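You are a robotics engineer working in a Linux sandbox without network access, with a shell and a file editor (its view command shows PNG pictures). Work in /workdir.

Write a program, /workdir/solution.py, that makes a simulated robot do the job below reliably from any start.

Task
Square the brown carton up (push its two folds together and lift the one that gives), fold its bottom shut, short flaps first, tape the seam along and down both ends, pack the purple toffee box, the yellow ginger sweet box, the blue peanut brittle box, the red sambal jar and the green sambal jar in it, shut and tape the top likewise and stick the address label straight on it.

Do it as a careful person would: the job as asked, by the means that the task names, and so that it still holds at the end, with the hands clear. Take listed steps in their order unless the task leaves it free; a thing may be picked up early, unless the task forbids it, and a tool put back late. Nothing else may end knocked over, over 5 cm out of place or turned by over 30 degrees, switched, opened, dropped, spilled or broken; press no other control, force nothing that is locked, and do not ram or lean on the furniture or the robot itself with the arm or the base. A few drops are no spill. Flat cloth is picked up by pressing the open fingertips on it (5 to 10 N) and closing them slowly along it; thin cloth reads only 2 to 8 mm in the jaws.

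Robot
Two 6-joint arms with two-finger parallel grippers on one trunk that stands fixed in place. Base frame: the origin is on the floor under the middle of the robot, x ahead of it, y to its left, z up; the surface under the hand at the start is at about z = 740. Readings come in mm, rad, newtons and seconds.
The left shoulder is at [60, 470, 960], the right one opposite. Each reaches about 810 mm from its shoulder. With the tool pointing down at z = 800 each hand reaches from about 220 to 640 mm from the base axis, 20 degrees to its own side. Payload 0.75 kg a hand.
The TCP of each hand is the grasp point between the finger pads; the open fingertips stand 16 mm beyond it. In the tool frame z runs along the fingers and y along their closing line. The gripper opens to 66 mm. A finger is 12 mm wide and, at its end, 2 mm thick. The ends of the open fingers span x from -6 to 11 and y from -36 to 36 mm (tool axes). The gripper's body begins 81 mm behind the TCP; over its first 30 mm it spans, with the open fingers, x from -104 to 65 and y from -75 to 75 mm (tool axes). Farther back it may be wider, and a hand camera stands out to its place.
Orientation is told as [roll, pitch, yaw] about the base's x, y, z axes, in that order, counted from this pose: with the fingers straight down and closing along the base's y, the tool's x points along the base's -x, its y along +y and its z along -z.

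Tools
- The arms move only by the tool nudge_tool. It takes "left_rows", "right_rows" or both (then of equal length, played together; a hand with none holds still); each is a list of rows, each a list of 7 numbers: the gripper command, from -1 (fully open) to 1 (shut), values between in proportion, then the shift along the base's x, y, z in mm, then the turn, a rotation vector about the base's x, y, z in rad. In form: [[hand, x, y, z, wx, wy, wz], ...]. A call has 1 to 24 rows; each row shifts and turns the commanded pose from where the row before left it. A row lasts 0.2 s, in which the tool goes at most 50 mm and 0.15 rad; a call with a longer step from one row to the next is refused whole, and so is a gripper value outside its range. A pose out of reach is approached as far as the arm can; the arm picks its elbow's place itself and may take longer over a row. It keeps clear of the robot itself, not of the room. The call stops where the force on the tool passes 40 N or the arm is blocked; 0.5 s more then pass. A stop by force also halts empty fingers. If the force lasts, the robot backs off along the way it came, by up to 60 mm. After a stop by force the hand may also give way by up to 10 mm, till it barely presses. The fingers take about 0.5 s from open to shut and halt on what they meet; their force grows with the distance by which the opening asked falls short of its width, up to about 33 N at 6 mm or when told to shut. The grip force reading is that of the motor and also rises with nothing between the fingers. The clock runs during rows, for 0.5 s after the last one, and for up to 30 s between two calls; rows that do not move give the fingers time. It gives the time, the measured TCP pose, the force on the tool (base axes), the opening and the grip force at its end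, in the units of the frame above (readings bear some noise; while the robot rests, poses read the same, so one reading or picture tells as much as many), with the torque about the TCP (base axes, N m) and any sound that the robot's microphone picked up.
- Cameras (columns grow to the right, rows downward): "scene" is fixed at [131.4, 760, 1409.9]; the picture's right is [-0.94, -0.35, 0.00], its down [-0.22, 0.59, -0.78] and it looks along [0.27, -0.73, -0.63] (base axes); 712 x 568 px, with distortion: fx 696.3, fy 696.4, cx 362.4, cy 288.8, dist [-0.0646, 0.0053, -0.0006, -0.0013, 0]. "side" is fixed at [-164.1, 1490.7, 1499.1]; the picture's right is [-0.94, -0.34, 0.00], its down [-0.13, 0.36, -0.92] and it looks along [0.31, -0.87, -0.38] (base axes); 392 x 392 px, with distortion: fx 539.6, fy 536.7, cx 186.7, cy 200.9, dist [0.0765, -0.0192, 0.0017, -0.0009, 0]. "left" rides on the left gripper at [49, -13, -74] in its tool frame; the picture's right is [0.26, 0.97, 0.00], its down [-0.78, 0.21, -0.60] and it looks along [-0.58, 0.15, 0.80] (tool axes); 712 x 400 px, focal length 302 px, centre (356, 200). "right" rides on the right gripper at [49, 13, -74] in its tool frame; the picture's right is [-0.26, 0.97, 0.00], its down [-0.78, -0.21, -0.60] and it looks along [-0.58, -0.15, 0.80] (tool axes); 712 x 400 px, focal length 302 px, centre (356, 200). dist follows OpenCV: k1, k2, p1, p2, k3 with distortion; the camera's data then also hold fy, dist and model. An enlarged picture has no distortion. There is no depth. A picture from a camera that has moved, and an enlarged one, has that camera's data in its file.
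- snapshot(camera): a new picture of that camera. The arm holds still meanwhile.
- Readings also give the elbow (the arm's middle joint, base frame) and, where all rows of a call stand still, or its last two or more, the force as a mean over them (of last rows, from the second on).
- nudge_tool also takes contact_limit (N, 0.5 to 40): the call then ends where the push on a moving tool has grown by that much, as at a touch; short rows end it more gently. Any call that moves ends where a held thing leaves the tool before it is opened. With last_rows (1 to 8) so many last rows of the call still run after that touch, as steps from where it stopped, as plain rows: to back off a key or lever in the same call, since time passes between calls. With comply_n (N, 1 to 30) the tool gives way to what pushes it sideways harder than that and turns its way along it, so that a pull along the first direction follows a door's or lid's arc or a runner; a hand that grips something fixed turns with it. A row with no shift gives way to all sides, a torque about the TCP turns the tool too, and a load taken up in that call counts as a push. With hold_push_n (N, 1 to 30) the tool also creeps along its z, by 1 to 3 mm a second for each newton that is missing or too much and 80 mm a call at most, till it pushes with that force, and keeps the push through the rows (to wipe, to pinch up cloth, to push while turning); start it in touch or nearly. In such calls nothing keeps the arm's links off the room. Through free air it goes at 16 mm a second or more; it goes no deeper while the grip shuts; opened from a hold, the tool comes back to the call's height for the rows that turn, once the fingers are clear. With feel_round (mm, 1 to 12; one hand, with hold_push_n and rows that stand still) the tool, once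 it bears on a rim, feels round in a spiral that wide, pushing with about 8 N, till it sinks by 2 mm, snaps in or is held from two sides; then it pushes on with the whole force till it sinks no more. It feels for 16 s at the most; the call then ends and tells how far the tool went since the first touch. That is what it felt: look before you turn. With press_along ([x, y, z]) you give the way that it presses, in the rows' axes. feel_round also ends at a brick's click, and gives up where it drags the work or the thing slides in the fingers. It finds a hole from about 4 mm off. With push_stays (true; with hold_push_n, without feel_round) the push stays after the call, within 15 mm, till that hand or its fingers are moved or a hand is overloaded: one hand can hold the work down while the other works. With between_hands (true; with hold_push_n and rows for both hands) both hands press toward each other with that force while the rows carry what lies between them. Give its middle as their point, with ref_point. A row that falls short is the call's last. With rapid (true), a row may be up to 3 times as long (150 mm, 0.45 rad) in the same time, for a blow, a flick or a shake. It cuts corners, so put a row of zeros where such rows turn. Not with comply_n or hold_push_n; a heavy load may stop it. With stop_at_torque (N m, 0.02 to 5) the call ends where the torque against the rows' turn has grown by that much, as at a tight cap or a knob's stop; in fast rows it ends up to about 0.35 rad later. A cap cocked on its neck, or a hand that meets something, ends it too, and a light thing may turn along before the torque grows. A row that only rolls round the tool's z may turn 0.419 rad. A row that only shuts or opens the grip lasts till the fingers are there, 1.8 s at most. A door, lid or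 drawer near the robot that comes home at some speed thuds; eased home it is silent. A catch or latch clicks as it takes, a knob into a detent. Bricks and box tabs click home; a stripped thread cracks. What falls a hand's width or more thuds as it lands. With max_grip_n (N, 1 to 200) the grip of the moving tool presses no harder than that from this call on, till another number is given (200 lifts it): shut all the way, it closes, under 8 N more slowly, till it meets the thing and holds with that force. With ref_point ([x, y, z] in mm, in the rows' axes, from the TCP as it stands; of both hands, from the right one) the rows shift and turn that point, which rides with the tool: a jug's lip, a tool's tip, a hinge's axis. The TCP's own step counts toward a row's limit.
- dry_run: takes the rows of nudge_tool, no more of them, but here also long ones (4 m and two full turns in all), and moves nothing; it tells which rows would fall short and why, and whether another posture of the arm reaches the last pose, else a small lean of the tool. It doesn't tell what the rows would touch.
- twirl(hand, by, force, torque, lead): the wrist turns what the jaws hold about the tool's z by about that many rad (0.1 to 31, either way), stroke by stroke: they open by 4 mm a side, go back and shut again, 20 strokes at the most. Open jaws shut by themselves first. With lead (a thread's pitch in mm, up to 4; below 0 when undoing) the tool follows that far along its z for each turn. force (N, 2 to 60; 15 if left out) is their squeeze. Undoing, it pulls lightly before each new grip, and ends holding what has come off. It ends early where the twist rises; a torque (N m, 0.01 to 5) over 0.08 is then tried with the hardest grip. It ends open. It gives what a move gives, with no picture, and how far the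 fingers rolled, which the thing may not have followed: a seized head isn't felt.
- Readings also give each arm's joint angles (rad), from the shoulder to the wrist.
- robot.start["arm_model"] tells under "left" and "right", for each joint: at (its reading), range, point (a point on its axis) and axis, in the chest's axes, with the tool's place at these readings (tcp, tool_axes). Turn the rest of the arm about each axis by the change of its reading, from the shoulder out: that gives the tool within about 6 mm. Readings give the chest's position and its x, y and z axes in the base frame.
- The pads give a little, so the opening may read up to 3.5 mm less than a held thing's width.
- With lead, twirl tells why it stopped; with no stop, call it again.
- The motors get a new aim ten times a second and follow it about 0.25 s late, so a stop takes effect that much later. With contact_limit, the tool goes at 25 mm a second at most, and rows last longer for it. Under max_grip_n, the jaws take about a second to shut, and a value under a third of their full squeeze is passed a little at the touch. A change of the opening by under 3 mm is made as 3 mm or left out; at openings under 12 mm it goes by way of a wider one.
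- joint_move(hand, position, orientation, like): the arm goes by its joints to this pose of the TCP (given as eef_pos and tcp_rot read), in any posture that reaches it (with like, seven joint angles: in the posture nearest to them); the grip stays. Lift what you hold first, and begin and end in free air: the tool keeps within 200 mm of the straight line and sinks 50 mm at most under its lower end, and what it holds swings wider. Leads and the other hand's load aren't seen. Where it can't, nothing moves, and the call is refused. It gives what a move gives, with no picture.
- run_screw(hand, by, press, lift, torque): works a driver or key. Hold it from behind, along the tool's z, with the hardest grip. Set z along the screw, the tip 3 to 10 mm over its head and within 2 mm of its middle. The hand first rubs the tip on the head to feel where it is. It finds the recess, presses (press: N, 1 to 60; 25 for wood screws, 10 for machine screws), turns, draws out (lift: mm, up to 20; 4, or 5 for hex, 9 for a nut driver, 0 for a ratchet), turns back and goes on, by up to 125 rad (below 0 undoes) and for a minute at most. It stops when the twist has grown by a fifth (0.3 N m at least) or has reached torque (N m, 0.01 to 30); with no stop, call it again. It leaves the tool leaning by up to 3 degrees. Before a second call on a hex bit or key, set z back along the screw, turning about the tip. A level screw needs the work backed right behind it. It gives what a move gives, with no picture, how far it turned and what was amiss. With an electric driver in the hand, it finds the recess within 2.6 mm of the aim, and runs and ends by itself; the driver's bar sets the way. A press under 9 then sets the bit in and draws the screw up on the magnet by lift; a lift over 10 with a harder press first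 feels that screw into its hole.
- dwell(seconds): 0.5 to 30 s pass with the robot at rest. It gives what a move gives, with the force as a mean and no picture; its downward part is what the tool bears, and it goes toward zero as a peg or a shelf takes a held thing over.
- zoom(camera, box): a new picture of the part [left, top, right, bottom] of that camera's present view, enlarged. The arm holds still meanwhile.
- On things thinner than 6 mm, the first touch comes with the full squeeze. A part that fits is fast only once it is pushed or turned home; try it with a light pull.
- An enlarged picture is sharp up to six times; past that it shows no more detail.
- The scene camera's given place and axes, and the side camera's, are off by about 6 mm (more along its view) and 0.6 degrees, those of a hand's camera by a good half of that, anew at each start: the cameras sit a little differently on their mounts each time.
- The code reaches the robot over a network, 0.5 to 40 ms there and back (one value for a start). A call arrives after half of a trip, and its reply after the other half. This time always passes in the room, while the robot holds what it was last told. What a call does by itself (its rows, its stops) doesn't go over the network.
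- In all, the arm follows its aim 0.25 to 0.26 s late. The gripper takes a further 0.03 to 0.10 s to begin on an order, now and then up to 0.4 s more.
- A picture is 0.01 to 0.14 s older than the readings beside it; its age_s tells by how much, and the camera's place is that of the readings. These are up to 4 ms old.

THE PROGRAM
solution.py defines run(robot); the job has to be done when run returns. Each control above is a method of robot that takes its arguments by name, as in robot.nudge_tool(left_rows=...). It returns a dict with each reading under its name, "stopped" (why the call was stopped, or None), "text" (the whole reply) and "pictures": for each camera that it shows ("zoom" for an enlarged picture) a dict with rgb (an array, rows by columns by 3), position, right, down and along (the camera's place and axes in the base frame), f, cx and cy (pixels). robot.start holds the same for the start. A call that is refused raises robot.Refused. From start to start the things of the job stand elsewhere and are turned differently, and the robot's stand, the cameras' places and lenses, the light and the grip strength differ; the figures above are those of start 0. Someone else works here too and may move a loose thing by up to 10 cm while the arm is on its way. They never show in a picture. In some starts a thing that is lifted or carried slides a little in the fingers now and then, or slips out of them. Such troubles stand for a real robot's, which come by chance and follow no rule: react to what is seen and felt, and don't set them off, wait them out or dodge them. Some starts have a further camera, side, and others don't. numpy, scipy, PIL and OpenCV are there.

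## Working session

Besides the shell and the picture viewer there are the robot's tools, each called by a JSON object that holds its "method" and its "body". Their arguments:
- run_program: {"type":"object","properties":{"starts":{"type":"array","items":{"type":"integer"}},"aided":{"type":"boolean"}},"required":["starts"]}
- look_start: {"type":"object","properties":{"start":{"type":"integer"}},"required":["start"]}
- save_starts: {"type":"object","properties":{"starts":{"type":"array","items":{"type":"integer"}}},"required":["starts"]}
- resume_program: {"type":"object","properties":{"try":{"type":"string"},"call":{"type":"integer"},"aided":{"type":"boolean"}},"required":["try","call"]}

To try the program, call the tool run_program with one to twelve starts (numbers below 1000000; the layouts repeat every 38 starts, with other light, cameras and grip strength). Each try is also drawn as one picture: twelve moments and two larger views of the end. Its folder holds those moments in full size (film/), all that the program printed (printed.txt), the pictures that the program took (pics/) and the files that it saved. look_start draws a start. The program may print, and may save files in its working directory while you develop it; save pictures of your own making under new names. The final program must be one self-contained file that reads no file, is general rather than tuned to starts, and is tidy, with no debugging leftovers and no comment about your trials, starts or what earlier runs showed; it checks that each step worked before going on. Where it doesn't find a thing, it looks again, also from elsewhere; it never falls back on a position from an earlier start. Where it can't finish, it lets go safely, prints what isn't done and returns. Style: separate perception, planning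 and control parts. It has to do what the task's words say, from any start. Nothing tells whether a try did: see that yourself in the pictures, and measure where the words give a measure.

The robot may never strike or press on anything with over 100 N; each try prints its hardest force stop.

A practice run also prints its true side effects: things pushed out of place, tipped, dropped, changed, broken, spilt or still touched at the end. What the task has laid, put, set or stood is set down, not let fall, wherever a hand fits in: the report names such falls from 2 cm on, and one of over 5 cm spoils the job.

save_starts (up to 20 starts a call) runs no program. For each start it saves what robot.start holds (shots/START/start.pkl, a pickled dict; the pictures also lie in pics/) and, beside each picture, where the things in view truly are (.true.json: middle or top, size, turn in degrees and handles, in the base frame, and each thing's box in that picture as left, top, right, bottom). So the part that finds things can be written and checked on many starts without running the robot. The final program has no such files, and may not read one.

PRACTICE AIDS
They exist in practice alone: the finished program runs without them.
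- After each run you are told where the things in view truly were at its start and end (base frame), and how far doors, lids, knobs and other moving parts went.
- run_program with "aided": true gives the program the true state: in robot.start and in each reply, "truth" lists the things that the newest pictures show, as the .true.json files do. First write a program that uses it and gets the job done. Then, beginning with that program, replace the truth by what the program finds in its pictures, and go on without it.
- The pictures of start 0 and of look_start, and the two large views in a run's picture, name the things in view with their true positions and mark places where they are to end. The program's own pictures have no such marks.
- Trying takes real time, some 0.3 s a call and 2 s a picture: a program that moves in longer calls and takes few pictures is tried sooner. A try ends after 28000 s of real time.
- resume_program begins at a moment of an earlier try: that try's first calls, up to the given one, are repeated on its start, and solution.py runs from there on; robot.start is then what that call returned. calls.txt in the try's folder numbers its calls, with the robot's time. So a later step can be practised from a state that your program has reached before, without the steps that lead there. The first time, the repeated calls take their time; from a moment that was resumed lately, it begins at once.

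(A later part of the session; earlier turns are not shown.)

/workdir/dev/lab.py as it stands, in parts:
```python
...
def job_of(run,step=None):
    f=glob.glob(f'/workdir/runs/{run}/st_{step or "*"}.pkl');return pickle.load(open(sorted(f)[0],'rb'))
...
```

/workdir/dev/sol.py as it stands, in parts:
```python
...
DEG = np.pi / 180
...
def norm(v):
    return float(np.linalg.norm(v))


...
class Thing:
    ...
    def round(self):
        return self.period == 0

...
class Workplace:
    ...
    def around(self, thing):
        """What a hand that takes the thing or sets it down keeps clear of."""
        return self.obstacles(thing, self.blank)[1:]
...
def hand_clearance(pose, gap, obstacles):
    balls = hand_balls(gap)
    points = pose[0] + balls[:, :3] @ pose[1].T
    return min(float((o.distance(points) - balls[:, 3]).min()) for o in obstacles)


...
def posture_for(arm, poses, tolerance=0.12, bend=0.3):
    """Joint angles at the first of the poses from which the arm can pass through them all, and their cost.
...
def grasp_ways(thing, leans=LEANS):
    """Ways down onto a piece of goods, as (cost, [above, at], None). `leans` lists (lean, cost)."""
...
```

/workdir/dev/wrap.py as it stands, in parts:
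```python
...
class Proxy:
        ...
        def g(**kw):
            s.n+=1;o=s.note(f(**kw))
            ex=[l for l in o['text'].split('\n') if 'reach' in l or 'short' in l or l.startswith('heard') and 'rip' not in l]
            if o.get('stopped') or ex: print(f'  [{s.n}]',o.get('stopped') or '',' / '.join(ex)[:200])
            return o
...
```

```bash
cd /workdir; sed -n '/== turn_over/,$p' runs/125_start71/log.txt | cut -c1-200; cat src/50_job.py src/60_pack.py
```

```text
== turn_over call 462 sim 574 real 866 T[369, -11, 792] -179/90 w88,88~ B 90~ 90~ 90~ 90 T 0 0 1 0
  red  low L[-87  35  12]m[ 0 -1  0]F[1 0 0] w48 [-77  36  14] 36.0 22  T[369, -11, 792] -179/90
  red  at L[-97  39 -13]m[ 1 -2  3]F[ 1 -1  1] w48 [-86  40 -10] 36.0 22  T[369, -11, 792] -179/90
   holds 2364
  gree low L[-89 -34  15]m[-1  0 -3]F[-1 -1 -1] w48 [-79 -31  17] 75.0 22  T[369, -11, 792] -179/90
  gree at L[-98 -38 -10]m[0 0 0]F[0 0 0] w48 [-88 -36  -7] 75.0 22  T[369, -11, 792] -179/90
   holds 2177
  purp low L[ 15  32 -10]m[-1  1 -1]F[-1 -1 -1] w47 [10 31  0] 2.0 18  T[369, -11, 792] -179/90
  purp at L[  3  36 -34]m[ 0 -2  1]F[ 1 -1  3] w47 [ -3  34 -24] 2.0 19  T[369, -11, 792] -179/90
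   holds 2106
  blue low L[ 14 -40 -10]m[ 1 -1  1]F[-2  2  0] w44 [ 10 -31   2] -179.0 24  T[369, -11, 792] -179/90
  blue at L[  3 -48 -31]m[ 1  1 -1]F[0 0 2] w44 [ -2 -40 -18] -179.0 24  T[369, -11, 792] -179/90
   holds 1406
   holds 63
  seen yellow ginger sweet box (array([510. , 367.1, 740. ]), array([85., 50., 30.]), 27) [506.0, 371.0, 755.0] 27.0 0 True
FAIL Trouble('no way for the hand to get there') @ pack:2526 > pack_one:2537 > set_aside:1971 > draw_nearer:1947 > best_way:1063
== fail 576
T[369, -11, 792] -179/90 w88,88~ B 90 90~ 90~ 90 T 0 0 1~ 0
gave up
# ======================================================================================================
# The job
# ======================================================================================================

SURVEY = {
    "left": [(0.43, 0.65, 1.09, 0.42, 1.88, -0.8), (0.24, 0.58, 1.38, 0.85, 1.26, -1.88),
             (0.37, -0.12, 2.52, 1.39, 0.67, -2.5), (0.28, 0.44, 1.28, -0.42, 1.88, -1.8),
             (-0.39, 0.96, 0.56, 0.21, 1.84, -1.31), (-0.2, 0.06, 1.66, -0.09, 1.92, -0.56),
             (0.52, 0.78, 0.75, 0.38, 1.66, 1.66), (0.43, 0.77, 0.84, 0.93, 1.58, 1.64),
             (0.0, -0.9, 2.45, 0.07, 0.91, 2.57), (-0.07, -0.55, 2.46, 0.75, 0.51, 2.19),
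             (0.39, -0.23, 2.13, 0.57, 0.56, 2.75), (0.06, 0.39, 1.3, 0.02, 1.09, 2.82)],
    "right": [(0.2, 0.13, 1.73, 0.06, 1.49, 0.39), (0.12, -0.08, 1.97, 0.56, 1.02, 0.96),
              (0.03, -0.85, 2.76, 0.71, 0.55, 2.04), (0.48, 0.68, 1.35, 1.06, 1.67, 1.21),
              (-0.44, 0.03, 1.95, 0.97, 1.19, 0.71), (-1.15, -0.11, 2.55, 0.98, 1.14, 1.01),
              (0.3, 0.31, 1.86, 0.87, 1.42, -0.21), (0.38, 0.65, 0.92, 0.62, 1.62, -0.51),
              (0.37, 0.7, 0.9, 0.41, 1.63, -0.8), (0.27, 0.93, 0.77, 0.59, 1.83, -2.13),
              (0.32, 0.39, 1.35, -0.65, 1.81, -1.86), (-0.46, 0.28, 2.0, 1.13, 0.97, -1.9)]}
UNSEEN = [Block((760, 55, 800), (300, 480, 200)), Block((800, 55, 900), (260, 480, 240)),
          Block((500, 0, 770), (700, 1500, 100))]
WATCH = {"left": (0.05, -0.05, 1.61, 0.36, 1.64, -1.68), "right": (0.0, -0.21, 1.78, 0.27, 1.62, -1.53)}
BLANK_PLACE, BLANK_YAW = vec(395, 15, TABLE), -np.pi / 2
WORK_ZONES = [Block((390, 0, TABLE), (400, 560, 400)), Block((395, 280, TABLE), (150, 130, 400))]
PACK_PLACE, PACK_YAW = vec(370, 70, TABLE), 0.0
GOODS_GRIP, CARRYING_PACE = 14, 25
CREASE_ANGLE = 148


class Job:
    def __init__(self, robot):
        self.rig = Rig(robot)
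        self.eyes = Eyes(self.rig)
        self.left, self.right = self.rig.arms
        self.place = Workplace()
        self.work = self.gun_home = self.gun_hand = self.label_hand = None

    def watch(self, *arms):
        """Takes the arms aside, with their cameras on the work."""
        for arm in arms or self.rig.arms:
            if joint_distance(arm.q, vec(*WATCH[arm.side])) > 0.1:
                arm.open_to(66)
                self.rig.go(arm, WATCH[arm.side], self.place.obstacles())

    def sweep(self, order):
        """Pictures from the postures of the survey."""
        views = []
        for k in order:
            self.rig.swing({arm: [vec(*SURVEY[arm.side][k])] for arm in self.rig.arms})
            self.rig.wait(0.5)
            views += [self.eyes.look(side) for side in SIDES + ("scene",) * (k % 4 == 2)]
        return views

    def survey(self):
        """Looks over the table, calibrates the arms and finds everything."""
        place, order = self.place, range(len(SURVEY["left"]))
        for arm in self.rig.arms:
            arm.open_to(66)
            self.rig.go(arm, SURVEY[arm.side][0], [TABLE_BLOCK] + STAND + UNSEEN)
        views = self.sweep(order)
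        points = self.eyes.calibrate(views)
        place.low, place.high = find_table(views)
        missing = place.find(views, place.things)
        if missing:
            missing = place.find(self.sweep(reversed(order)), missing)
        if missing:
            raise Trouble("not found: " + ", ".join(thing.name for thing in missing))
        place.note_clutter(points, views)
        self.see_label()
        self.work = choose_work_place(place)
        DEV.say('work', self.work, place.low, place.high)

    def look_down(self, arm, point):
        """Pictures of a point from the arm's camera close above it, and from the fixed one."""
        arm.open_to(66)
        obstacles = self.place.obstacles()
        self.rig.go(arm, best_way(arm, viewing_ways(arm, point), obstacles, wanted=30)[2], obstacles)
        self.rig.wait(0.5)
        return [self.eyes.look(arm.side), self.eyes.look("scene")]

    def see_label(self):
        label = self.place.label
        for _ in range(3):
            before = label.place
            if not label.locate(self.look_down(self.right, label.place + Z * label.size[2])):
                self.find_again(label, self.right)
            DEV.say('label', label.place, label.yaw / DEG, label.found)
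            if norm(label.place - before) < 25:
                return

    def find_again(self, thing, arm):
        """Looks for a thing that is not where it was, from higher up and then all over the table."""
        self.watch(arm)
        views = self.eyes.look_all()
        if thing.locate(views):
            return
        for q in SURVEY[arm.side]:
            if arm_clearance(arm, vec(*q), self.place.obstacles()) > 30:
                self.rig.go(arm, q, self.place.obstacles())
                views.append(self.eyes.look(arm.side))
        thing.level = TABLE
        if self.place.find(views, [thing]):
            raise Trouble("the " + thing.name + " was lost")

    def inspect(self, thing):
        """Looks closely, with the nearer hand, at how a piece of goods has come to rest."""
        arm = min(self.rig.arms, key=lambda arm: norm(thing.place - arm.shoulder) + 40 * arm.sign)
        carton = self.place.carton
        self.watch(self.rig.other(arm))
        for _ in range(3):
            before, thing.level = thing.place, self.place.level_at(thing.place)
            if thing.level != FLOOR and thing.examine(self.look_down(arm, thing.place + Z * 30)):
                if norm(flat(thing.place - before)) < 20:
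                    break
            elif carton and carton.holds(thing, self.look_down(arm, carton.centre + Z * 60)[0]):
                thing.place = at_height(carton.centre, FLOOR)
                break
            else:
                thing.level = TABLE
                thing.tumble()
                self.find_again(thing, arm)
        DEV.pk('seen', thing)

    def after_slip(self, thing, arm):
        """Takes the empty hand up and finds what has slipped out of it."""
        thing.place, thing.level = at_height(arm.where, TABLE), TABLE
        thing.tumble()
        arm.open_to(66)
        self.rig.line({arm: shifted(arm.now, Z * 60)})
        self.rig.wait(3)
        DEV.pk('slip', thing)
        self.inspect(thing)

    def pick(self, thing, arm, ways):
        """Lifts a piece of goods by one of `ways(thing)`; returns its pose in the tool's frame, or None if it wasn't there."""
        rig = self.rig
        arm.open_to(66)
        (_, at), _, q = best_way(arm, ways(thing), self.place.around(thing))
        rig.go(arm, q, self.place.obstacles(), 20)
        rig.settle(arm, within=4, tries=1)
        before, yaw = thing.place, thing.yaw
        if not thing.locate([self.eyes.look(arm.side)]):
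            self.find_again(thing, arm)
            return self.inspect(thing)
        if norm(thing.place - before) > 15 or abs(thing.yaw - yaw) > 12 * DEG:
            return None
        at = min((poses[1] for _, poses, _ in ways(thing)), key=lambda pose: norm(pose[1] - at[1]))
        rig.line({arm: shifted(at, Z * 45)})
        rig.settle(arm, within=2.5, tries=2)
        rig.line({arm: at}, 15)
        if arm.miss[2] > -9:
            rig.settle(arm, within=3, tries=1)
            rig.set_fingers({arm: 0}, GOODS_GRIP)
        if not thing.fits(arm.width):
            rig.set_fingers({arm: 66})
            rig.line({arm: shifted(at, Z * 84)})
            return self.inspect(thing)
        p, axes = arm.now
        yaw = thing.yaw + wrap(np.arctan2(-axes[0, 1], axes[1, 1]) - thing.yaw, np.pi)
        origin, own = axes.T @ (thing.place - p) * (1, 0, 1), axes.T @ rot_z(yaw)
        spread = np.linspace(-1, 1, 3)[:, None] * (thing.size[0] - thing.size[1]) / 2 * own[:, 0]
        arm.hold(np.c_[origin + own[:, 2] * thing.size[2] / 2 + spread, [thing.size[1] * 0.6] * 3])
        rig.line({arm: shifted(at, Z * 84)}, 20)
        return origin, own

    def set_down(self, thing, arm, held, places, level=TABLE):
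        """Carries what the hand holds to the first of the places (cost, point, yaw) that suits."""
        rig, (origin, axes) = self.rig, held
        turns = np.arange(8) * np.pi / 4 if thing.round else (0,) if thing.lies else (0, np.pi)
        ways = [(cost, [shifted(pose, Z * 84), pose], (point, yaw)) for cost, point, yaw in places[:25] for turn in turns
                for pose in [placed(at_height(point, level), rot_z(yaw + turn) @ axes.T, origin)]]
        (_, at), (point, yaw), q = best_way(arm, ways, self.place.around(thing), tolerance=0.02)
        rig.go(arm, q, self.place.obstacles(thing), 8, CARRYING_PACE)
        rig.line({arm: shifted(at, Z * 20)})
        rig.line({arm: at}, 10)
        rig.settle(arm, within=3, tries=1)
        arm.unload()
        rig.set_fingers({arm: 66})
        thing.place, thing.yaw, thing.level = at_height(point, level), yaw, level
        rig.line({arm: shifted(at, Z * 84)}, 35)

    def draw_nearer(self, thing):
        """Draws a thing that no hand can get round over the table, with the fingertips on its top."""
        rig = self.rig
        arm = min(rig.arms, key=lambda arm: norm(thing.place - arm.shoulder) + 25 * arm.sign)
        self.inspect(thing)
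        self.watch(rig.other(arm))
        (_, on, nearer), _, q = best_way(arm, drawing_ways(arm, thing), self.place.around(thing), 0)
        arm.open_to(0)
        rig.go(arm, q, self.place.obstacles(), 15)
        rig.line({arm: shifted(on, Z * 10)})
        rig.settle(arm, within=3, tries=2)
        rig.follow({arm: [on]}, 10, learn=False)
        rig.press({arm: (-Z, 5)}, 2)
        for share in (0.3, 0.65, 1.0):
            rig.follow({arm: [blend(on, nearer, share)]}, 6, {arm: (-Z, 5)})
        rig.line({arm: shifted(nearer, Z * 70)}, 15)
        thing.place = thing.place + nearer[0] - on[0]
        self.inspect(thing)

    def set_aside(self, thing):
        """Does the next move toward parking a piece of goods upright within the left hand's reach.

        What only the right hand reaches, it first lays on the flat carton.
        """
        place, left = self.place, self.left
        choices = [(left, raising_ways)] * thing.lies + [(left, grasp_ways)] + [(self.right, grasp_ways)] * (place.carton is None)
        for arm, ways in choices:
            if can_reach(arm, ways(thing), place.around(thing)):
                break
        else:
            return self.draw_nearer(thing)
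        self.watch(self.rig.other(arm))
        try:
            held = self.pick(thing, arm, ways)
            if held and ways is raising_ways:
                held = chained(held, (vec(-30, 0, 25.5), rot_y(np.pi / 2)))
                thing.stand()
            if held and arm is left:
                self.set_down(thing, arm, held, parking_places(thing, place, arm.shoulder, WORK_ZONES))
            elif held:
                places = [(0, vec(place.blank.place[0], 10, TABLE), yaw * DEG) for yaw in (135, -45)]
                self.set_down(thing, arm, held, places, TABLE + 13)
        except Slip:
            self.after_slip(thing, arm)

    def clear_room(self):
        """Sets aside what lies where the carton is worked on."""
        goods = self.place.goods
        for _ in range(24):
            todo = [thing for thing in goods if in_the_way(thing, WORK_ZONES) < -2 or thing.level > TABLE or thing.lies]
            if not todo:
                return self.clear_gun()
            self.set_aside(max(todo, key=lambda t: (t.level, min(in_the_way(t, [o.block()]) for o in goods if o is not t) > 25, t.place[1])))
        raise Trouble("the goods could not be set aside")

    def clear_gun(self):
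        """Shifts the tape gun if it lies where the flat carton or the hand at its right fold will be."""
        for _ in range(4):
            shift = way_out_for_gun(self.place)
            if norm(shift) < 15:
                return
            self.shift_gun(shift)
        raise Trouble("the tape gun could not be moved out of the way")

    def place_blank(self):
        """Brings the flat carton to where it can be squared up."""
        blank = self.place.blank
        for _ in range(5):
            self.watch()
            if not blank.locate(self.eyes.look_all()):
                self.find_again(blank, self.right)
            yaw = BLANK_YAW + wrap(blank.yaw - BLANK_YAW, np.pi)
            if norm(blank.place - BLANK_PLACE) < 20 and abs(yaw - BLANK_YAW) < 5 * DEG:
                return
            with contextlib.suppress(Touch):
                self.drag_blank([(blank.place + (BLANK_PLACE - blank.place) * t, yaw + (BLANK_YAW - yaw) * t ** 2)
                                 for t in np.linspace(0, 1, 7)])
            self.rig.line({arm: shifted(arm.aim, Z * 80) for arm in self.rig.arms})
        raise Trouble("the flat carton could not be put in place")

    def drag_blank(self, track):
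        """Drags the flat carton along a track with the fingertips of both hands."""
        rig, paths = self.rig, {}
        for arm in rig.arms:
            (_, *paths[arm]), _, q = best_way(arm, dragging_ways(arm, track), STAND, 0, 20, bend=0.5)
            arm.open_to(0)
            rig.go(arm, q, self.place.obstacles(), 20)
        rig.line({arm: shifted(paths[arm][0], Z * 8) for arm in rig.arms})
        push = {arm: (-Z, 10) for arm in rig.arms}
        rig.follow({arm: paths[arm][:1] for arm in rig.arms})
        rig.press(push)
        for part in (slice(1, 3), slice(3, 5), slice(5, 7), slice(6, 7)):
            rig.follow({arm: paths[arm][part] for arm in rig.arms}, 15, push)
        self.place.blank.place, self.place.blank.yaw = track[-1]

    def pack(self):
        """Puts the goods into the carton, so that its far end stays free for the flap there."""
        for colour, slot in SLOTS.items():
            thing = self.place.piece[colour]
            for _ in range(10):
                if self.place.level_at(thing.place) > TABLE:
                    break
                try:
                    self.pack_one(thing, slot)
                except Slip:
                    self.after_slip(thing, self.left)
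            else:
                raise Trouble("the " + thing.name + " could not be packed")
            self.place.goods.remove(thing)

    def pack_one(self, thing, slot):
        rig, left, place = self.rig, self.left, self.place
        ways = functools.partial(grasp_ways, leans=[(slot.lean + more * DEG, abs(more) / 10) for more in (0, -3, 4)])
        if thing.lies or not can_reach(left, ways(thing), place.around(thing)):
            return self.set_aside(thing)
        held = self.pick(thing, left, ways)
        if not held:
            return
        level = FLOOR + (place.piece[slot.on].size[2] if slot.on else 0)
        rig.go(left, best_way(left, [(0, slot.way(place.carton, thing, held, level), None)])[2], place.obstacles(thing), 15, CARRYING_PACE)
        for aside in (0, 7, -7, 13, -13):
            above, entry, low, *rest = slot.way(place.carton, thing, held, level, aside)
            rig.line({left: entry})
            rig.settle(left, within=3, tries=2)
            if rig.feel(left, low, 14):
                break
        else:
            raise Trouble("the hand could not get into the carton")
        rig.settle(left, within=3, tries=1)
        DEV.pk('low', thing)
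        rig.follow({left: rest}, 8, learn=False)
        DEV.pk('at', thing)
        left.unload()
        rig.set_fingers({left: thing.size[1] + 12})
        out = shifted(rest[-1], -rest[-1][1][:, 2] * 22)
        rig.follow({left: [out, shifted(low, Z * 25), entry, above]}, 25, learn=False)
        thing.place, thing.yaw, thing.level = at_height(rest[-1][0], level), place.carton.yaw, level
        if not place.carton.holds(thing, self.eyes.look("left")):
            self.inspect(thing)
```

```bash
cd /workdir; cat src/30_planning.py; sed -n '/^class Slot/,/^class LabelHand/p' src/32_hands.py
```

```text
# ======================================================================================================
# Planning
# ======================================================================================================

class Block:
    """An upright box that the arms keep clear of."""

    def __init__(self, centre, size, yaw=0.0):
        self.centre, self.half, self.axes = np.asarray(centre, float), np.asarray(size, float) / 2, rot_z(yaw)

    def distance(self, points):
        beyond = np.abs((points - self.centre) @ self.axes) - self.half
        return np.linalg.norm(np.maximum(beyond, 0), axis=1) + np.minimum(beyond.max(axis=1), 0)


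class Cloud:
    """Points seen on something that the arms keep clear of."""

    def __init__(self, points):
        self.tree = cKDTree(points)

    def distance(self, points):
        return self.tree.query(points)[0] - 15


TABLE_BLOCK = Block((600, 0, TABLE - 200), (1000, 3000, 400))
STAND = [Block((0, 0, 700), (352, 1200, 272)), Block((-160, 0, 1100), (200, 240, 700)),
         Block((60, 470, 865), (204, 120, 100)), Block((60, -470, 865), (204, 120, 100))]


def hand_balls(gap):
    """Balls (x, y, z, radius in the tool frame) that cover a hand whose fingers are `gap` apart."""
    finger = [(2.5, 2, 11, 6), (2.5, 5, -2, 10), (2.5, 9, -20, 13), (2.5, 14, -40, 17), (2.5, 19, -64, 21)]
    body = [(0, 56, -96, 22), (0, -56, -96, 22), (0, 22, -98, 25), (0, -22, -98, 25), (30, 0, -100, 22),
            (55, 9, -85, 17), (55, -9, -85, 17), (-50, 0, -118, 26), (-86, 0, -117, 28), (0, 0, -140, 42),
            (0, 0, -190, 46)]
    return np.array([(x, s * (y + gap / 2), z, r) for x, y, z, r in finger for s in (1, -1)] + body, float)


def hand_clearance(pose, gap, obstacles):
    balls = hand_balls(gap)
    points = pose[0] + balls[:, :3] @ pose[1].T
    return min(float((o.distance(points) - balls[:, 3]).min()) for o in obstacles)


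def arm_balls(arm, q):
    """Centres and radii of balls that cover an arm and its load."""
    p, tool, elbow, wrist, _ = arm.chain(q + arm.zero)
    hand = np.vstack([hand_balls(arm.width), arm.load])
    links = [wrist + (elbow - wrist) * t for t in (0.2, 0.4, 0.6, 0.8, 1)] + [(elbow + arm.shoulder) / 2]
    return np.vstack([p + hand[:, :3] @ tool.T, links]), np.r_[hand[:, 3], 42, 42, 44, 46, 55, 50]


def arm_clearance(arm, q, obstacles, other=None):
    """How far the arm stays from the obstacles, and from the balls of the other arm."""
    points, radii = arm_balls(arm, q)
    least = min(float((o.distance(points) - radii).min()) for o in obstacles)
    if other is not None:
        apart = np.linalg.norm(points[:, None] - other[0][None], axis=2) - radii[:, None] - other[1][None]
        least = min(least, float(apart.min()) - 10)
    return least


def joint_distance(a, b):
    return float(np.abs((a - b) * (1, 1, 0.8, 0.4, 0.5, 0.25)).max())


def plan_route(arm, goal, obstacles, other, wanted=35.0):
    """Joint waypoints that take the arm to `goal` through free air."""
    rng = np.random.default_rng(0)
    ends = [arm_clearance(arm, q, obstacles, other) for q in (arm.q, goal)]

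    def free(a, b):
        for t in np.linspace(0, 1, int(joint_distance(a, b) / 0.05) + 2):
            q = a + (b - a) * t
            allowed = min(wanted, *(c - 4 + 60 * joint_distance(q, e) for c, e in zip(ends, (arm.q, goal))))
            if arm_clearance(arm, q, obstacles, other) < allowed:
                return False
        return True

    def raised(q, by):
        return arm.nearest(q, shifted(arm.pose(q), by))

    if free(arm.q, goal):
        return [goal]
    for height in (60, 130, 200, 280):
        first, last = raised(arm.q, Z * height), raised(goal, Z * height)
        for way in ([first, goal], [last, goal], [first, last, goal]):
            if all(free(a, b) for a, b in zip([arm.q] + way, way)):
                return way
    for attempt in range(150):
        first, last = (raised(q, rng.normal(0, 50, 3) + Z * 90) for q in (arm.q, goal))
        middle = np.clip((first + last) / 2 + rng.normal(0, 0.2 + attempt / 250, 6), JOINT_LOW, JOINT_HIGH)
        way = [first, middle, last, goal]
        if all(free(a, b) for a, b in zip([arm.q] + way, way)):
            return way
    raise Trouble("no free way for an arm")


def posture_for(arm, poses, tolerance=0.12, bend=0.3):
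    """Joint angles at the first of the poses from which the arm can pass through them all, and their cost.

    The wrist should stay bent by `bend`: when it is straight, forces are read badly.
    """
    best = (None, np.inf)
    reach = poses[0][0] - poses[0][1][:, 2] * WRIST - arm.shoulder
    within = shifted(poses[0], -unit(reach) * max(0.0, norm(reach) - 590))
    for seed in arm.solutions(within):
        q, first, cost = np.clip(seed, JOINT_LOW, JOINT_HIGH), None, 0.3 * (seed[4] < 0)
        worst = 0.0
        for pose in poses:
            q = arm.nearest(q, pose)
            first = q if first is None else first
            got = arm.pose(q)
            miss = max(norm(rotvec(got[1] @ pose[1].T)), norm(got[0] + got[1] @ TIP - pose[0] - pose[1] @ TIP) / 30)
            worst = max(worst, np.inf if miss > tolerance else 5 * miss + max(0, 0.25 - joint_margin(q))
                        + 2 * max(0, bend - abs(q[4])))
        if cost + worst < best[1]:
            best = (first, cost + worst)
    return best


def best_way(arm, ways, obstacles=(), gap=66.0, wanted=12.0, tolerance=0.12, bend=0.3):
    """Of several (cost, poses, anything), the one that suits the arm best: its poses, the rest and its first angles."""
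    rated = []
    for cost, poses, extra in ways:
        clear = min(hand_clearance(pose, gap, obstacles) for pose in poses) if obstacles else wanted
        if clear > -6:
            rated.append((cost + max(0.0, wanted - clear) / 8, poses, extra))
    best = (np.inf, None)
    for cost, poses, extra in sorted(rated, key=lambda way: way[0]):
        if cost >= best[0]:
            break
        q, strain = posture_for(arm, poses, tolerance, bend)
        if q is not None:
            total = cost + strain + 0.1 * joint_distance(q, arm.q) + 0.2 * max(0.0, abs(q[3]) - 1.2)
            if total < best[0] and arm_clearance(arm, q, STAND) > -3:
                best = (total, (poses, extra, q))
    if best[1] is None:
        raise Trouble("no way for the hand to get there")
    return best[1]


def leaning(yaw, lean):
    """Tool axes with x toward the yaw, and the fingers leaning from straight down toward it."""
    return frame(mix(-Z, heading(yaw), lean), x=heading(yaw))


def viewing_ways(arm, point):
    """Poses, as (cost, [pose], None), from which the arm's camera looks down on a point between the open fingers."""
    outward = unit(flat(point - arm.shoulder))
    for lean, turn, distance in itertools.product((0, 20, 35, 50, 65), range(0, 360, 45), (130, 190, 250)):
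        pose = placed(point, frame(mix(-Z, outward, lean * DEG), x=rot_z(turn * DEG) @ outward), vec(-25, 0, distance))
        yield 3 + 3 * unit(pose[1] @ (-74, 0, distance + 74))[2] + (distance - 130) / 60, [pose], None


def end_viewing_ways(arm, carton, end):
    """Poses from which the arm's camera sees an end wall of the shut carton and half of its top."""
    outward, wall = unit(flat(carton.centre - arm.shoulder)), carton.axes[:, 0] * end
    for lean, turn, away in itertools.product((0, 15, 30), (0, 20, -20), (50, 35)):
        axes = frame(mix(-Z, outward, lean * DEG), x=rot_z(turn * DEG) @ wall)
        yield lean / 40 + abs(turn) / 50 + (50 - away) / 40, [(carton.at(end * (END + away), 0, TOP + 45), axes)], None


LEANS = [(lean * DEG, abs(lean) / 80) for lean in (0, -15, 15, -30, 30, -42, 42)]


def grasp_ways(thing, leans=LEANS):
    """Ways down onto a piece of goods, as (cost, [above, at], None). `leans` lists (lean, cost)."""
    grip = thing.place + Z * (44 if thing.round else 24)
    for yaw in np.arange(0, 2 * np.pi, np.pi / 8) if thing.round else (thing.yaw, thing.yaw + np.pi):
        for lean, cost in leans:
            above = at_height(grip, thing.level + 108) + heading(yaw) * max(0.0, -lean - 0.25) * 80
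            yield cost, [(point, leaning(yaw, lean)) for point in (above, grip)], None


def raising_ways(jar):
    """Ways onto a lying jar from the side of its lid, so that a quarter turn of the hand stands it up."""
    leans = [(sign * lean * DEG, abs(lean - 42) / 40) for lean in (33, 42, 50) for sign in (1, -1)]
    return [way for way in grasp_ways(jar, leans) if way[1][1][1][:, 2] @ heading(jar.yaw) < 0]


def can_reach(arm, ways, obstacles):
    try:
        best_way(arm, ways, obstacles, tolerance=0.04)
    except Trouble:
        return False
    return True


def drawing_ways(arm, thing):
    """Ways, as (cost, [above, on, nearer], None), of the shut fingers that draw a thing toward the shoulder by its top."""
    inward, along = unit(flat(arm.shoulder - thing.place)), heading(thing.yaw)
    top = thing.place + Z * thing.size[2] + along * (along @ inward) * (thing.size[0] - thing.size[1]) * 0.3
    for lean in (35, 45, 55, 62):
        axes = leaning(np.arctan2(-inward[1], -inward[0]), lean * DEG)
        yield lean / 100, [placed(top + shift, axes, TIP) for shift in (Z * 60, 0, inward * 55)], None


def dragging_ways(arm, track):
    """Ways, as (cost, [above, ...], None), of a fingertip on its half of the flat carton along a track of (place, yaw)."""
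    for lean, inward, ahead in itertools.product((-10, 5, 20, 30, 40, 50), (0, 35), (0, 30, 45)):
        spots = [centre + rot_z(yaw) @ vec((135 - inward) * arm.sign, ahead, 12) for centre, yaw in track]
        axes = leaning(np.arctan2(*(arm.shoulder - spots[3])[1::-1]), -lean * DEG)
        yield abs(lean - 20) / 60 + (inward + ahead) / 100, [placed(p, axes, TIP) for p in [spots[0] + Z * 85] + spots], None


def in_the_way(thing, zones):
    outline = np.array([(x, y, 0) for x in (-0.5, 0, 0.5) for y in (-0.5, 0, 0.5)]) * thing.size * (0.85 if thing.round else 1)
    return min(zone.distance(thing.place + outline @ rot_z(thing.yaw).T).min() for zone in zones)


def parking_places(thing, place, shoulder, zones):
    """Free places (cost, point, yaw) for a piece of goods outside the zones, the best first."""
    others = [other.block() for other in place.goods if other is not thing] + [place.clutter] * (place.clutter is not None)
    yaws, places = (np.pi, np.pi * 3 / 4) if thing.lies else (0, np.pi / 2), []
    for x, y in itertools.product(np.arange(place.low[0], 640, 15), np.arange(250, place.high[1], 15)):
        point = vec(x, y, TABLE)
        radius = norm(flat(point - shoulder))
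        for yaw in yaws if 230 < radius < 560 else ():
            body, jaws = (point + Z * 20 + np.array([(a, b, 0) for a in (-1, 0, 1) for b in (-1, 0, 1)]) * half @ rot_z(yaw).T
                          for half in (thing.size / 2, vec(15, 52, 0)))
            room = min((body[:, :2] - place.low).min() - 12, (place.high - body[:, :2]).min() - 12,
                       *(zone.distance(body).min() for zone in zones),
                       *(other.distance(np.vstack([body, jaws])).min() - 8 for other in others))
            if room > 0:
                crowding = sum(max(0, 32 - other.distance(body).min()) for other in others)
                places.append((max(0, 12 - room) / 12 + crowding / 12 + max(0, radius - 480) / 100
                               + norm(point - thing.place) / 600 - min(room, 40) / 400, point, yaw))
    return sorted(places, key=lambda entry: entry[0])


class Slot:
    """A place in the carton. The hand is too wide to come down upright beside a wall.

    So it leans toward the middle: along the seam by the way it has taken the thing, and across it by tilting the
    thing, which rocks back when it is let go. It comes down `spare` beyond the place, with its camera toward `facing`.
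    """

    def __init__(self, along, across, tilt, lean, spare, facing, on=None):
        self.along, self.across, self.tilt, self.lean = along, across, tilt * DEG, lean * DEG
        self.spare, self.facing, self.on = spare, facing, on

    def way(self, carton, thing, held, level, aside=0.0):
        """Tool poses above the carton, on its floor before the place, and at the place."""
        s, n = carton.axes[:, 0], carton.axes[:, 1]
        axes = rot_z(carton.yaw) @ held[1].T
        axes = axes if axes[:, 0] @ s * self.facing > 0 else rot_z(np.pi) @ axes
        height = (thing.size[1] * np.sin(self.tilt) + thing.size[2] * np.cos(self.tilt)) / 2
        middle, tilt = at_height(carton.at(self.along, self.across, 0), level + height), s * self.tilt * np.sign(self.across)
        at = placed(middle, rot(tilt) @ axes, held[0] + held[1][:, 2] * thing.size[2] / 2)
        offset = s * self.spare + n * (aside - (at[0] - at[1][:, 2] * 85 - carton.centre) @ n)
        above = shifted(turned(at, rot(-tilt * 0.8), middle), offset + Z * (205 + FLOOR - level))
        return [above] + [shifted(at, offset + Z * lift) for lift in (120, 22, 7)] + [shifted(at, Z * 3), at]


SLOTS = {"red": Slot(-87, 37, 22, 24, 8, -1), "green": Slot(-87, -37, 22, 24, 8, -1), "purple": Slot(-2, 30, 19, 0, 12, 1),
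         "blue": Slot(0, -42, 24, 0, 12, 1), "yellow": Slot(-12, 40, 22, 0, 0, -1, "purple")}


class LabelHand:
```

```bash
cd /workdir/dev; sed -n '1,/== clear_room/p' ../runs/125_start71/log.txt | cut -c1-200; sed -n '/^class Workplace/,$p' ../src/22_models.py; cat > ta.py <<'E'
from lab import *
from sol import *
for step in ('turn_over','fail'):
    j,n,T=job_of('125_start71',step)
    y=j.place.piece['yellow'];print(step,y.place,y.yaw/DEG,y.level,y.lies,[ (g.name[:4],g.place.round()) for g in j.place.goods])
    obs=j.place.around(y)
    for cost,poses,_ in grasp_ways(y):
        print(round(cost,2),[ (type(o).__name__,round(min(hand_clearance(p,66,[o]) for p in poses))) for o in obs if min(hand_clearance(p,66,[o]) for p in poses)<10],posture_for(j.left,poses,0.04)[1])
    if j.place.clutter: 
        P=j.place.clutter.tree.data;print(P[np.linalg.norm(P[:,:2]-y.place[:2],axis=1)<130].round())
E
python3 ta.py
```

```text
   gunfound (41494, 0.96)
   label [ 663.5 -323.3  740. ] -76.19 (19461, 1.0)
   work [405. -90. 740.] [ 230. -780.] [925. 575.]
== survey call 110 sim 125 real 201 T[412, -54, 742] -108/0 w2,2~ B 0 -0~ 0 0~ T 0~ -0 0 0
== clear_room call 162 sim 210 real 295 T[412, -54, 742] -108/0 w2~,2 B 0~ -0 0~ 0 T 0~ -0 0~ 0
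class Workplace:
    """What is known of the table and the things on it."""

    def __init__(self):
        self.goods, self.gun, self.label, self.blank = make_goods(), make_gun(), make_label(), make_blank()
        self.piece = {thing.name.split()[0]: thing for thing in self.goods}
        self.low = self.high = self.clutter = self.carton = None
        for thing in self.goods:
            thing.lookalike = self.gun

    @property
    def things(self):
        return [self.gun, self.label] + self.goods + [self.blank] * (self.carton is None)

    def find(self, views, things):
        """Looks all over the table; returns the things that were not found."""
        return [thing for thing in things if not thing.locate(views, (self.low, self.high))]

    def note_clutter(self, points, views):
        """Keeps those points above the table that belong to no known thing, and through which the table is not seen."""
        seen = np.array([view.colours_at(points) for view in views])
        points = points[(seen == CLOTH).sum(axis=0) < 0.3 * (seen != DARK).sum(axis=0)]
        points = points[(points[:, 2] > TABLE + 15) & (points[:, :2] > self.low).all(axis=1) & (points[:, :2] < self.high).all(axis=1)]
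        points = points[np.min([thing.block().distance(points) for thing in self.things], axis=0) > 25]
        if len(points) > 4:
            points = points[cKDTree(points).query(points, 4)[0][:, 3] < 45]
            self.clutter = Cloud(np.vstack([points, points * (1, 1, 0.5) + Z * TABLE / 2])) if len(points) else None

    def level_at(self, point):
        """The height of what a thing rests on there: the table, the flat carton or the floor of the open one."""
        if self.carton is None:
            return TABLE + 12 * (self.blank.block().distance(at_height(point, TABLE + 6)[None])[0] < 0)
        return FLOOR if (np.abs((point - self.carton.centre) @ self.carton.axes)[:2] < (HALF_LENGTH, HALF_WIDTH)).all() else TABLE

    def feeder(self):
        """The label with the feeder that holds it out toward the robot."""
        return Block(self.label.place + self.behind_label() * 14 + Z * 38, (120, 142, 76), self.label.yaw)

    def behind_label(self):
        along = heading(self.label.yaw + np.pi / 2)
        return along * np.sign(along[0])

    def obstacles(self, *but):
        things = [thing.block() for thing in self.things if thing not in but and thing is not self.label]
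        others = [self.feeder() if self.label not in but else None, self.clutter, self.carton if self.carton not in but else None]
        return [TABLE_BLOCK] + STAND + things + [other for other in others if other is not None]

    def around(self, thing):
        """What a hand that takes the thing or sets it down keeps clear of."""
        return self.obstacles(thing, self.blank)[1:]
turn_over [806.8 195.4 740. ] -45.45372556238572 740.0 False [('purp', array([335., 505., 740.])), ('yell', array([807., 195., 740.])), ('blue', array([560., 520., 740.])), ('red ', array([455., 475., 740.])), ('gree', array([350., 400., 740.]))]
0.0 [('Cloud', -34)] inf
0.19 [('Cloud', -38)] inf
0.19 [('Cloud', -44)] inf
0.38 [('Cloud', -9)] inf
0.38 [('Cloud', -49)] inf
0.53 [('Cloud', -5)] inf
0.53 [('Cloud', -40)] inf
0.0 [('Cloud', -23)] inf
0.19 [('Cloud', -44)] inf
0.19 [('Cloud', -19)] inf
0.38 [('Cloud', -49)] inf
0.38 [('Cloud', -8)] inf
0.53 [('Cloud', -40)] inf
0.53 [('Cloud', -7)] inf
[[720. 130. 803.]
 [695. 147. 763.]
 [698. 162. 763.]
 [698. 162. 763.]
 [755. 225. 867.]
 [720. 130. 804.]
 [695. 147. 763.]
 [698. 161. 763.]
 [698. 161. 763.]
 [747. 194. 853.]
 [752. 219. 860.]
 [774. 232. 899.]
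 [763. 232. 880.]
 [765. 234. 884.]
 [765. 257. 883.]
 [765. 257. 883.]
 [747. 256. 852.]
 [772. 269. 896.]
 [720. 130. 803.]
 [750. 159. 858.]
 [746. 162. 851.]
 [750. 163. 857.]
 [729. 176. 823.]
 [729. 187. 822.]
 [757. 199. 869.]
 [760. 215. 875.]
 [765. 151. 819.]
 [757. 219. 869.]
 [752. 219. 860.]
 [763. 232. 880.]
 [765. 234. 884.]
 [765. 245. 883.]
 [765. 257. 883.]
 [765. 257. 883.]
 [757. 257. 868.]
 [698. 162. 764.]
 [695. 199. 764.]
 [712. 122. 807.]
 [699. 166. 760.]
 [696. 149. 762.]
 [715. 125. 805.]
 [697. 163. 761.]
 [696. 148. 762.]
 [702. 155. 770.]
 [697. 162. 762.]
 [694. 168. 758.]
 [697. 162. 761.]
 [720. 130. 772.]
 [695. 147. 752.]
 [698. 162. 752.]
 [698. 162. 752.]
 [755. 225. 803.]
 [720. 130. 772.]
 [695. 147. 752.]
 [698. 161. 752.]
 [698. 161. 752.]
 [747. 194. 796.]
 [752. 219. 800.]
 [774. 232. 820.]
 [763. 232. 810.]
 [765. 234. 812.]
 [765. 257. 812.]
 [765. 257. 812.]
 [747. 256. 796.]
 [772. 269. 818.]
 [720. 130. 772.]
 [750. 159. 799.]
 [746. 162. 796.]
 [750. 163. 799.]
 [729. 176. 781.]
 [729. 187. 781.]
 [757. 199. 805.]
 [760. 215. 807.]
 [765. 151. 780.]
 [757. 219. 804.]
 [752. 219. 800.]
 [763. 232. 810.]
 [765. 234. 812.]
 [765. 245. 812.]
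 [765. 257. 812.]
 [765. 257. 812.]
 [757. 257. 804.]
 [698. 162. 752.]
 [695. 199. 752.]
 [712. 122. 773.]
 [699. 166. 750.]
 [696. 149. 751.]
 [715. 125. 773.]
 [697. 163. 751.]
 [696. 148. 751.]
 [702. 155. 755.]
 [697. 162. 751.]
 [694. 168. 749.]
 [697. 162. 751.]]
fail [510.  367.1 740. ] 26.59012770740431 740.0 False [('yell', array([510., 367., 740.]))]
0.0 [('Cloud', -13)] 0.007058155595720541
0.19 [('Cloud', -13)] 0.006413147370628923
0.19 [('Cloud', -12)] 0.00986485099856437
0.38 [('Cloud', -13)] 0.062075076326708015
0.38 [('Cloud', -12)] 0.03273467970186738
0.53 [('Cloud', -13)] inf
0.53 [('Cloud', -12)] 0.03762584616934223
0.0 [('Cloud', -12)] 0.007058690996382261
0.19 [('Cloud', -13)] 0.009774271496659884
0.19 [('Cloud', -12)] 0.006253927032409873
0.38 [('Cloud', -13)] 0.027525024226207923
0.38 [('Cloud', -12)] 0.0493827174445079
0.53 [('Cloud', -13)] 0.0322923841546665
0.53 [('Cloud', -12)] 0.21714118651268188
[[489. 342. 770.]
 [533. 379. 775.]
 [512. 370. 774.]
 [517. 370. 773.]
 [490. 337. 772.]
 [534. 379. 776.]
 [513. 370. 775.]
 [484. 356. 773.]
 [518. 371. 774.]
 [534. 379. 775.]
 [534. 379. 775.]
 [502. 363. 773.]
 [476. 365. 771.]
 [518. 371. 774.]
 [556. 365. 777.]
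 [537. 404. 778.]
 [536. 406. 773.]
 [551. 378. 772.]
 [485. 353. 790.]
 [517. 370. 773.]
 [517. 370. 773.]
 [534. 380. 773.]
 [534. 380. 773.]
 [490. 336. 771.]
 [502. 363. 773.]
 [512. 369. 774.]
 [512. 369. 774.]
 [517. 370. 773.]
 [534. 380. 774.]
 [486. 343. 773.]
 [485. 353. 774.]
 [483. 356. 773.]
 [485. 358. 774.]
 [475. 370. 774.]
 [513. 369. 773.]
 [467. 374. 760.]
 [518. 370. 773.]
 [518. 370. 773.]
 [484. 329. 773.]
 [488. 338. 776.]
 [488. 341. 770.]
 [502. 363. 773.]
 [466. 375. 761.]
 [517. 370. 773.]
 [534. 380. 774.]
 [534. 380. 774.]
 [536. 406. 772.]
 [557. 365. 773.]
 [557. 365. 773.]
 [484. 329. 772.]
 [484. 329. 772.]
 [502. 363. 773.]
 [512. 369. 774.]
 [517. 370. 774.]
 [476. 369. 773.]
 [513. 369. 773.]
 [535. 379. 775.]
 [518. 370. 773.]
 [518. 370. 774.]
 [518. 370. 774.]
 [486. 352. 773.]
 [483. 356. 773.]
 [535. 380. 774.]
 [524. 373. 774.]
 [518. 370. 773.]
 [486. 353. 773.]
 [529. 349. 758.]
 [529. 348. 764.]
 [518. 370. 773.]
 [484. 356. 773.]
 [513. 370. 775.]
 [518. 371. 774.]
 [485. 330. 773.]
 [502. 363. 773.]
 [518. 371. 774.]
 [534. 379. 775.]
 [534. 379. 775.]
 [537. 404. 779.]
 [528. 346. 764.]
 [556. 363. 768.]
 [545. 353. 760.]
 [498. 392. 759.]
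 [517. 370. 776.]
 [465. 375. 763.]
 [484. 353. 776.]
 [486. 343. 777.]
 [518. 370. 774.]
 [513. 369. 775.]
 [484. 356. 773.]
 [485. 330. 773.]
 [511. 372. 784.]
 [513. 369. 774.]
 [524. 395. 777.]
 [534. 380. 775.]
 [518. 370. 774.]
 [502. 363. 774.]
 [476. 365. 771.]
 [485. 329. 772.]
 [508. 369. 774.]
 [537. 403. 779.]
 [489. 342. 755.]
 [533. 379. 757.]
 [512. 370. 757.]
 [517. 370. 757.]
 [490. 337. 756.]
 [534. 379. 758.]
 [513. 370. 757.]
 [484. 356. 757.]
 [518. 371. 757.]
 [534. 379. 758.]
 [534. 379. 758.]
 [502. 363. 757.]
 [476. 365. 756.]
 [518. 371. 757.]
 [556. 365. 759.]
 [537. 404. 759.]
 [536. 406. 756.]
 [551. 378. 756.]
 [485. 353. 765.]
 [517. 370. 757.]
 [517. 370. 757.]
 [534. 380. 757.]
 [534. 380. 757.]
 [490. 336. 756.]
 [502. 363. 757.]
 [512. 369. 757.]
 [512. 369. 757.]
 [517. 370. 757.]
 [534. 380. 757.]
 [486. 343. 757.]
 [485. 353. 757.]
 [483. 356. 757.]
 [485. 358. 757.]
 [475. 370. 757.]
 [513. 369. 757.]
 [467. 374. 750.]
 [518. 370. 756.]
 [518. 370. 756.]
 [484. 329. 757.]
 [488. 338. 758.]
 [488. 341. 755.]
 [502. 363. 756.]
 [466. 375. 750.]
 [517. 370. 757.]
 [534. 380. 757.]
 [534. 380. 757.]
 [536. 406. 756.]
 [557. 365. 757.]
 [557. 365. 757.]
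 [484. 329. 756.]
 [484. 329. 756.]
 [502. 363. 757.]
 [512. 369. 757.]
 [517. 370. 757.]
 [476. 369. 757.]
 [513. 369. 757.]
 [535. 379. 758.]
 [518. 370. 757.]
 [518. 370. 757.]
 [518. 370. 757.]
 [486. 352. 757.]
 [483. 356. 756.]
 [535. 380. 757.]
 [524. 373. 757.]
 [518. 370. 757.]
 [486. 353. 756.]
 [529. 349. 749.]
 [529. 348. 752.]
 [518. 370. 757.]
 [484. 356. 757.]
 [513. 370. 757.]
 [518. 371. 757.]
 [485. 330. 756.]
 [502. 363. 757.]
 [518. 371. 757.]
 [534. 379. 758.]
 [534. 379. 758.]
 [537. 404. 759.]
 [528. 346. 752.]
 [556. 363. 754.]
 [545. 353. 750.]
 [498. 392. 749.]
 [517. 370. 758.]
 [465. 375. 751.]
 [484. 353. 758.]
 [486. 343. 758.]
 [518. 370. 757.]
 [513. 369. 757.]
 [484. 356. 757.]
 [485. 330. 756.]
 [511. 372. 762.]
 [513. 369. 757.]
 [524. 395. 759.]
 [534. 380. 758.]
 [518. 370. 757.]
 [502. 363. 757.]
 [476. 365. 756.]
 [485. 329. 756.]
 [508. 369. 757.]
 [537. 403. 759.]]
```

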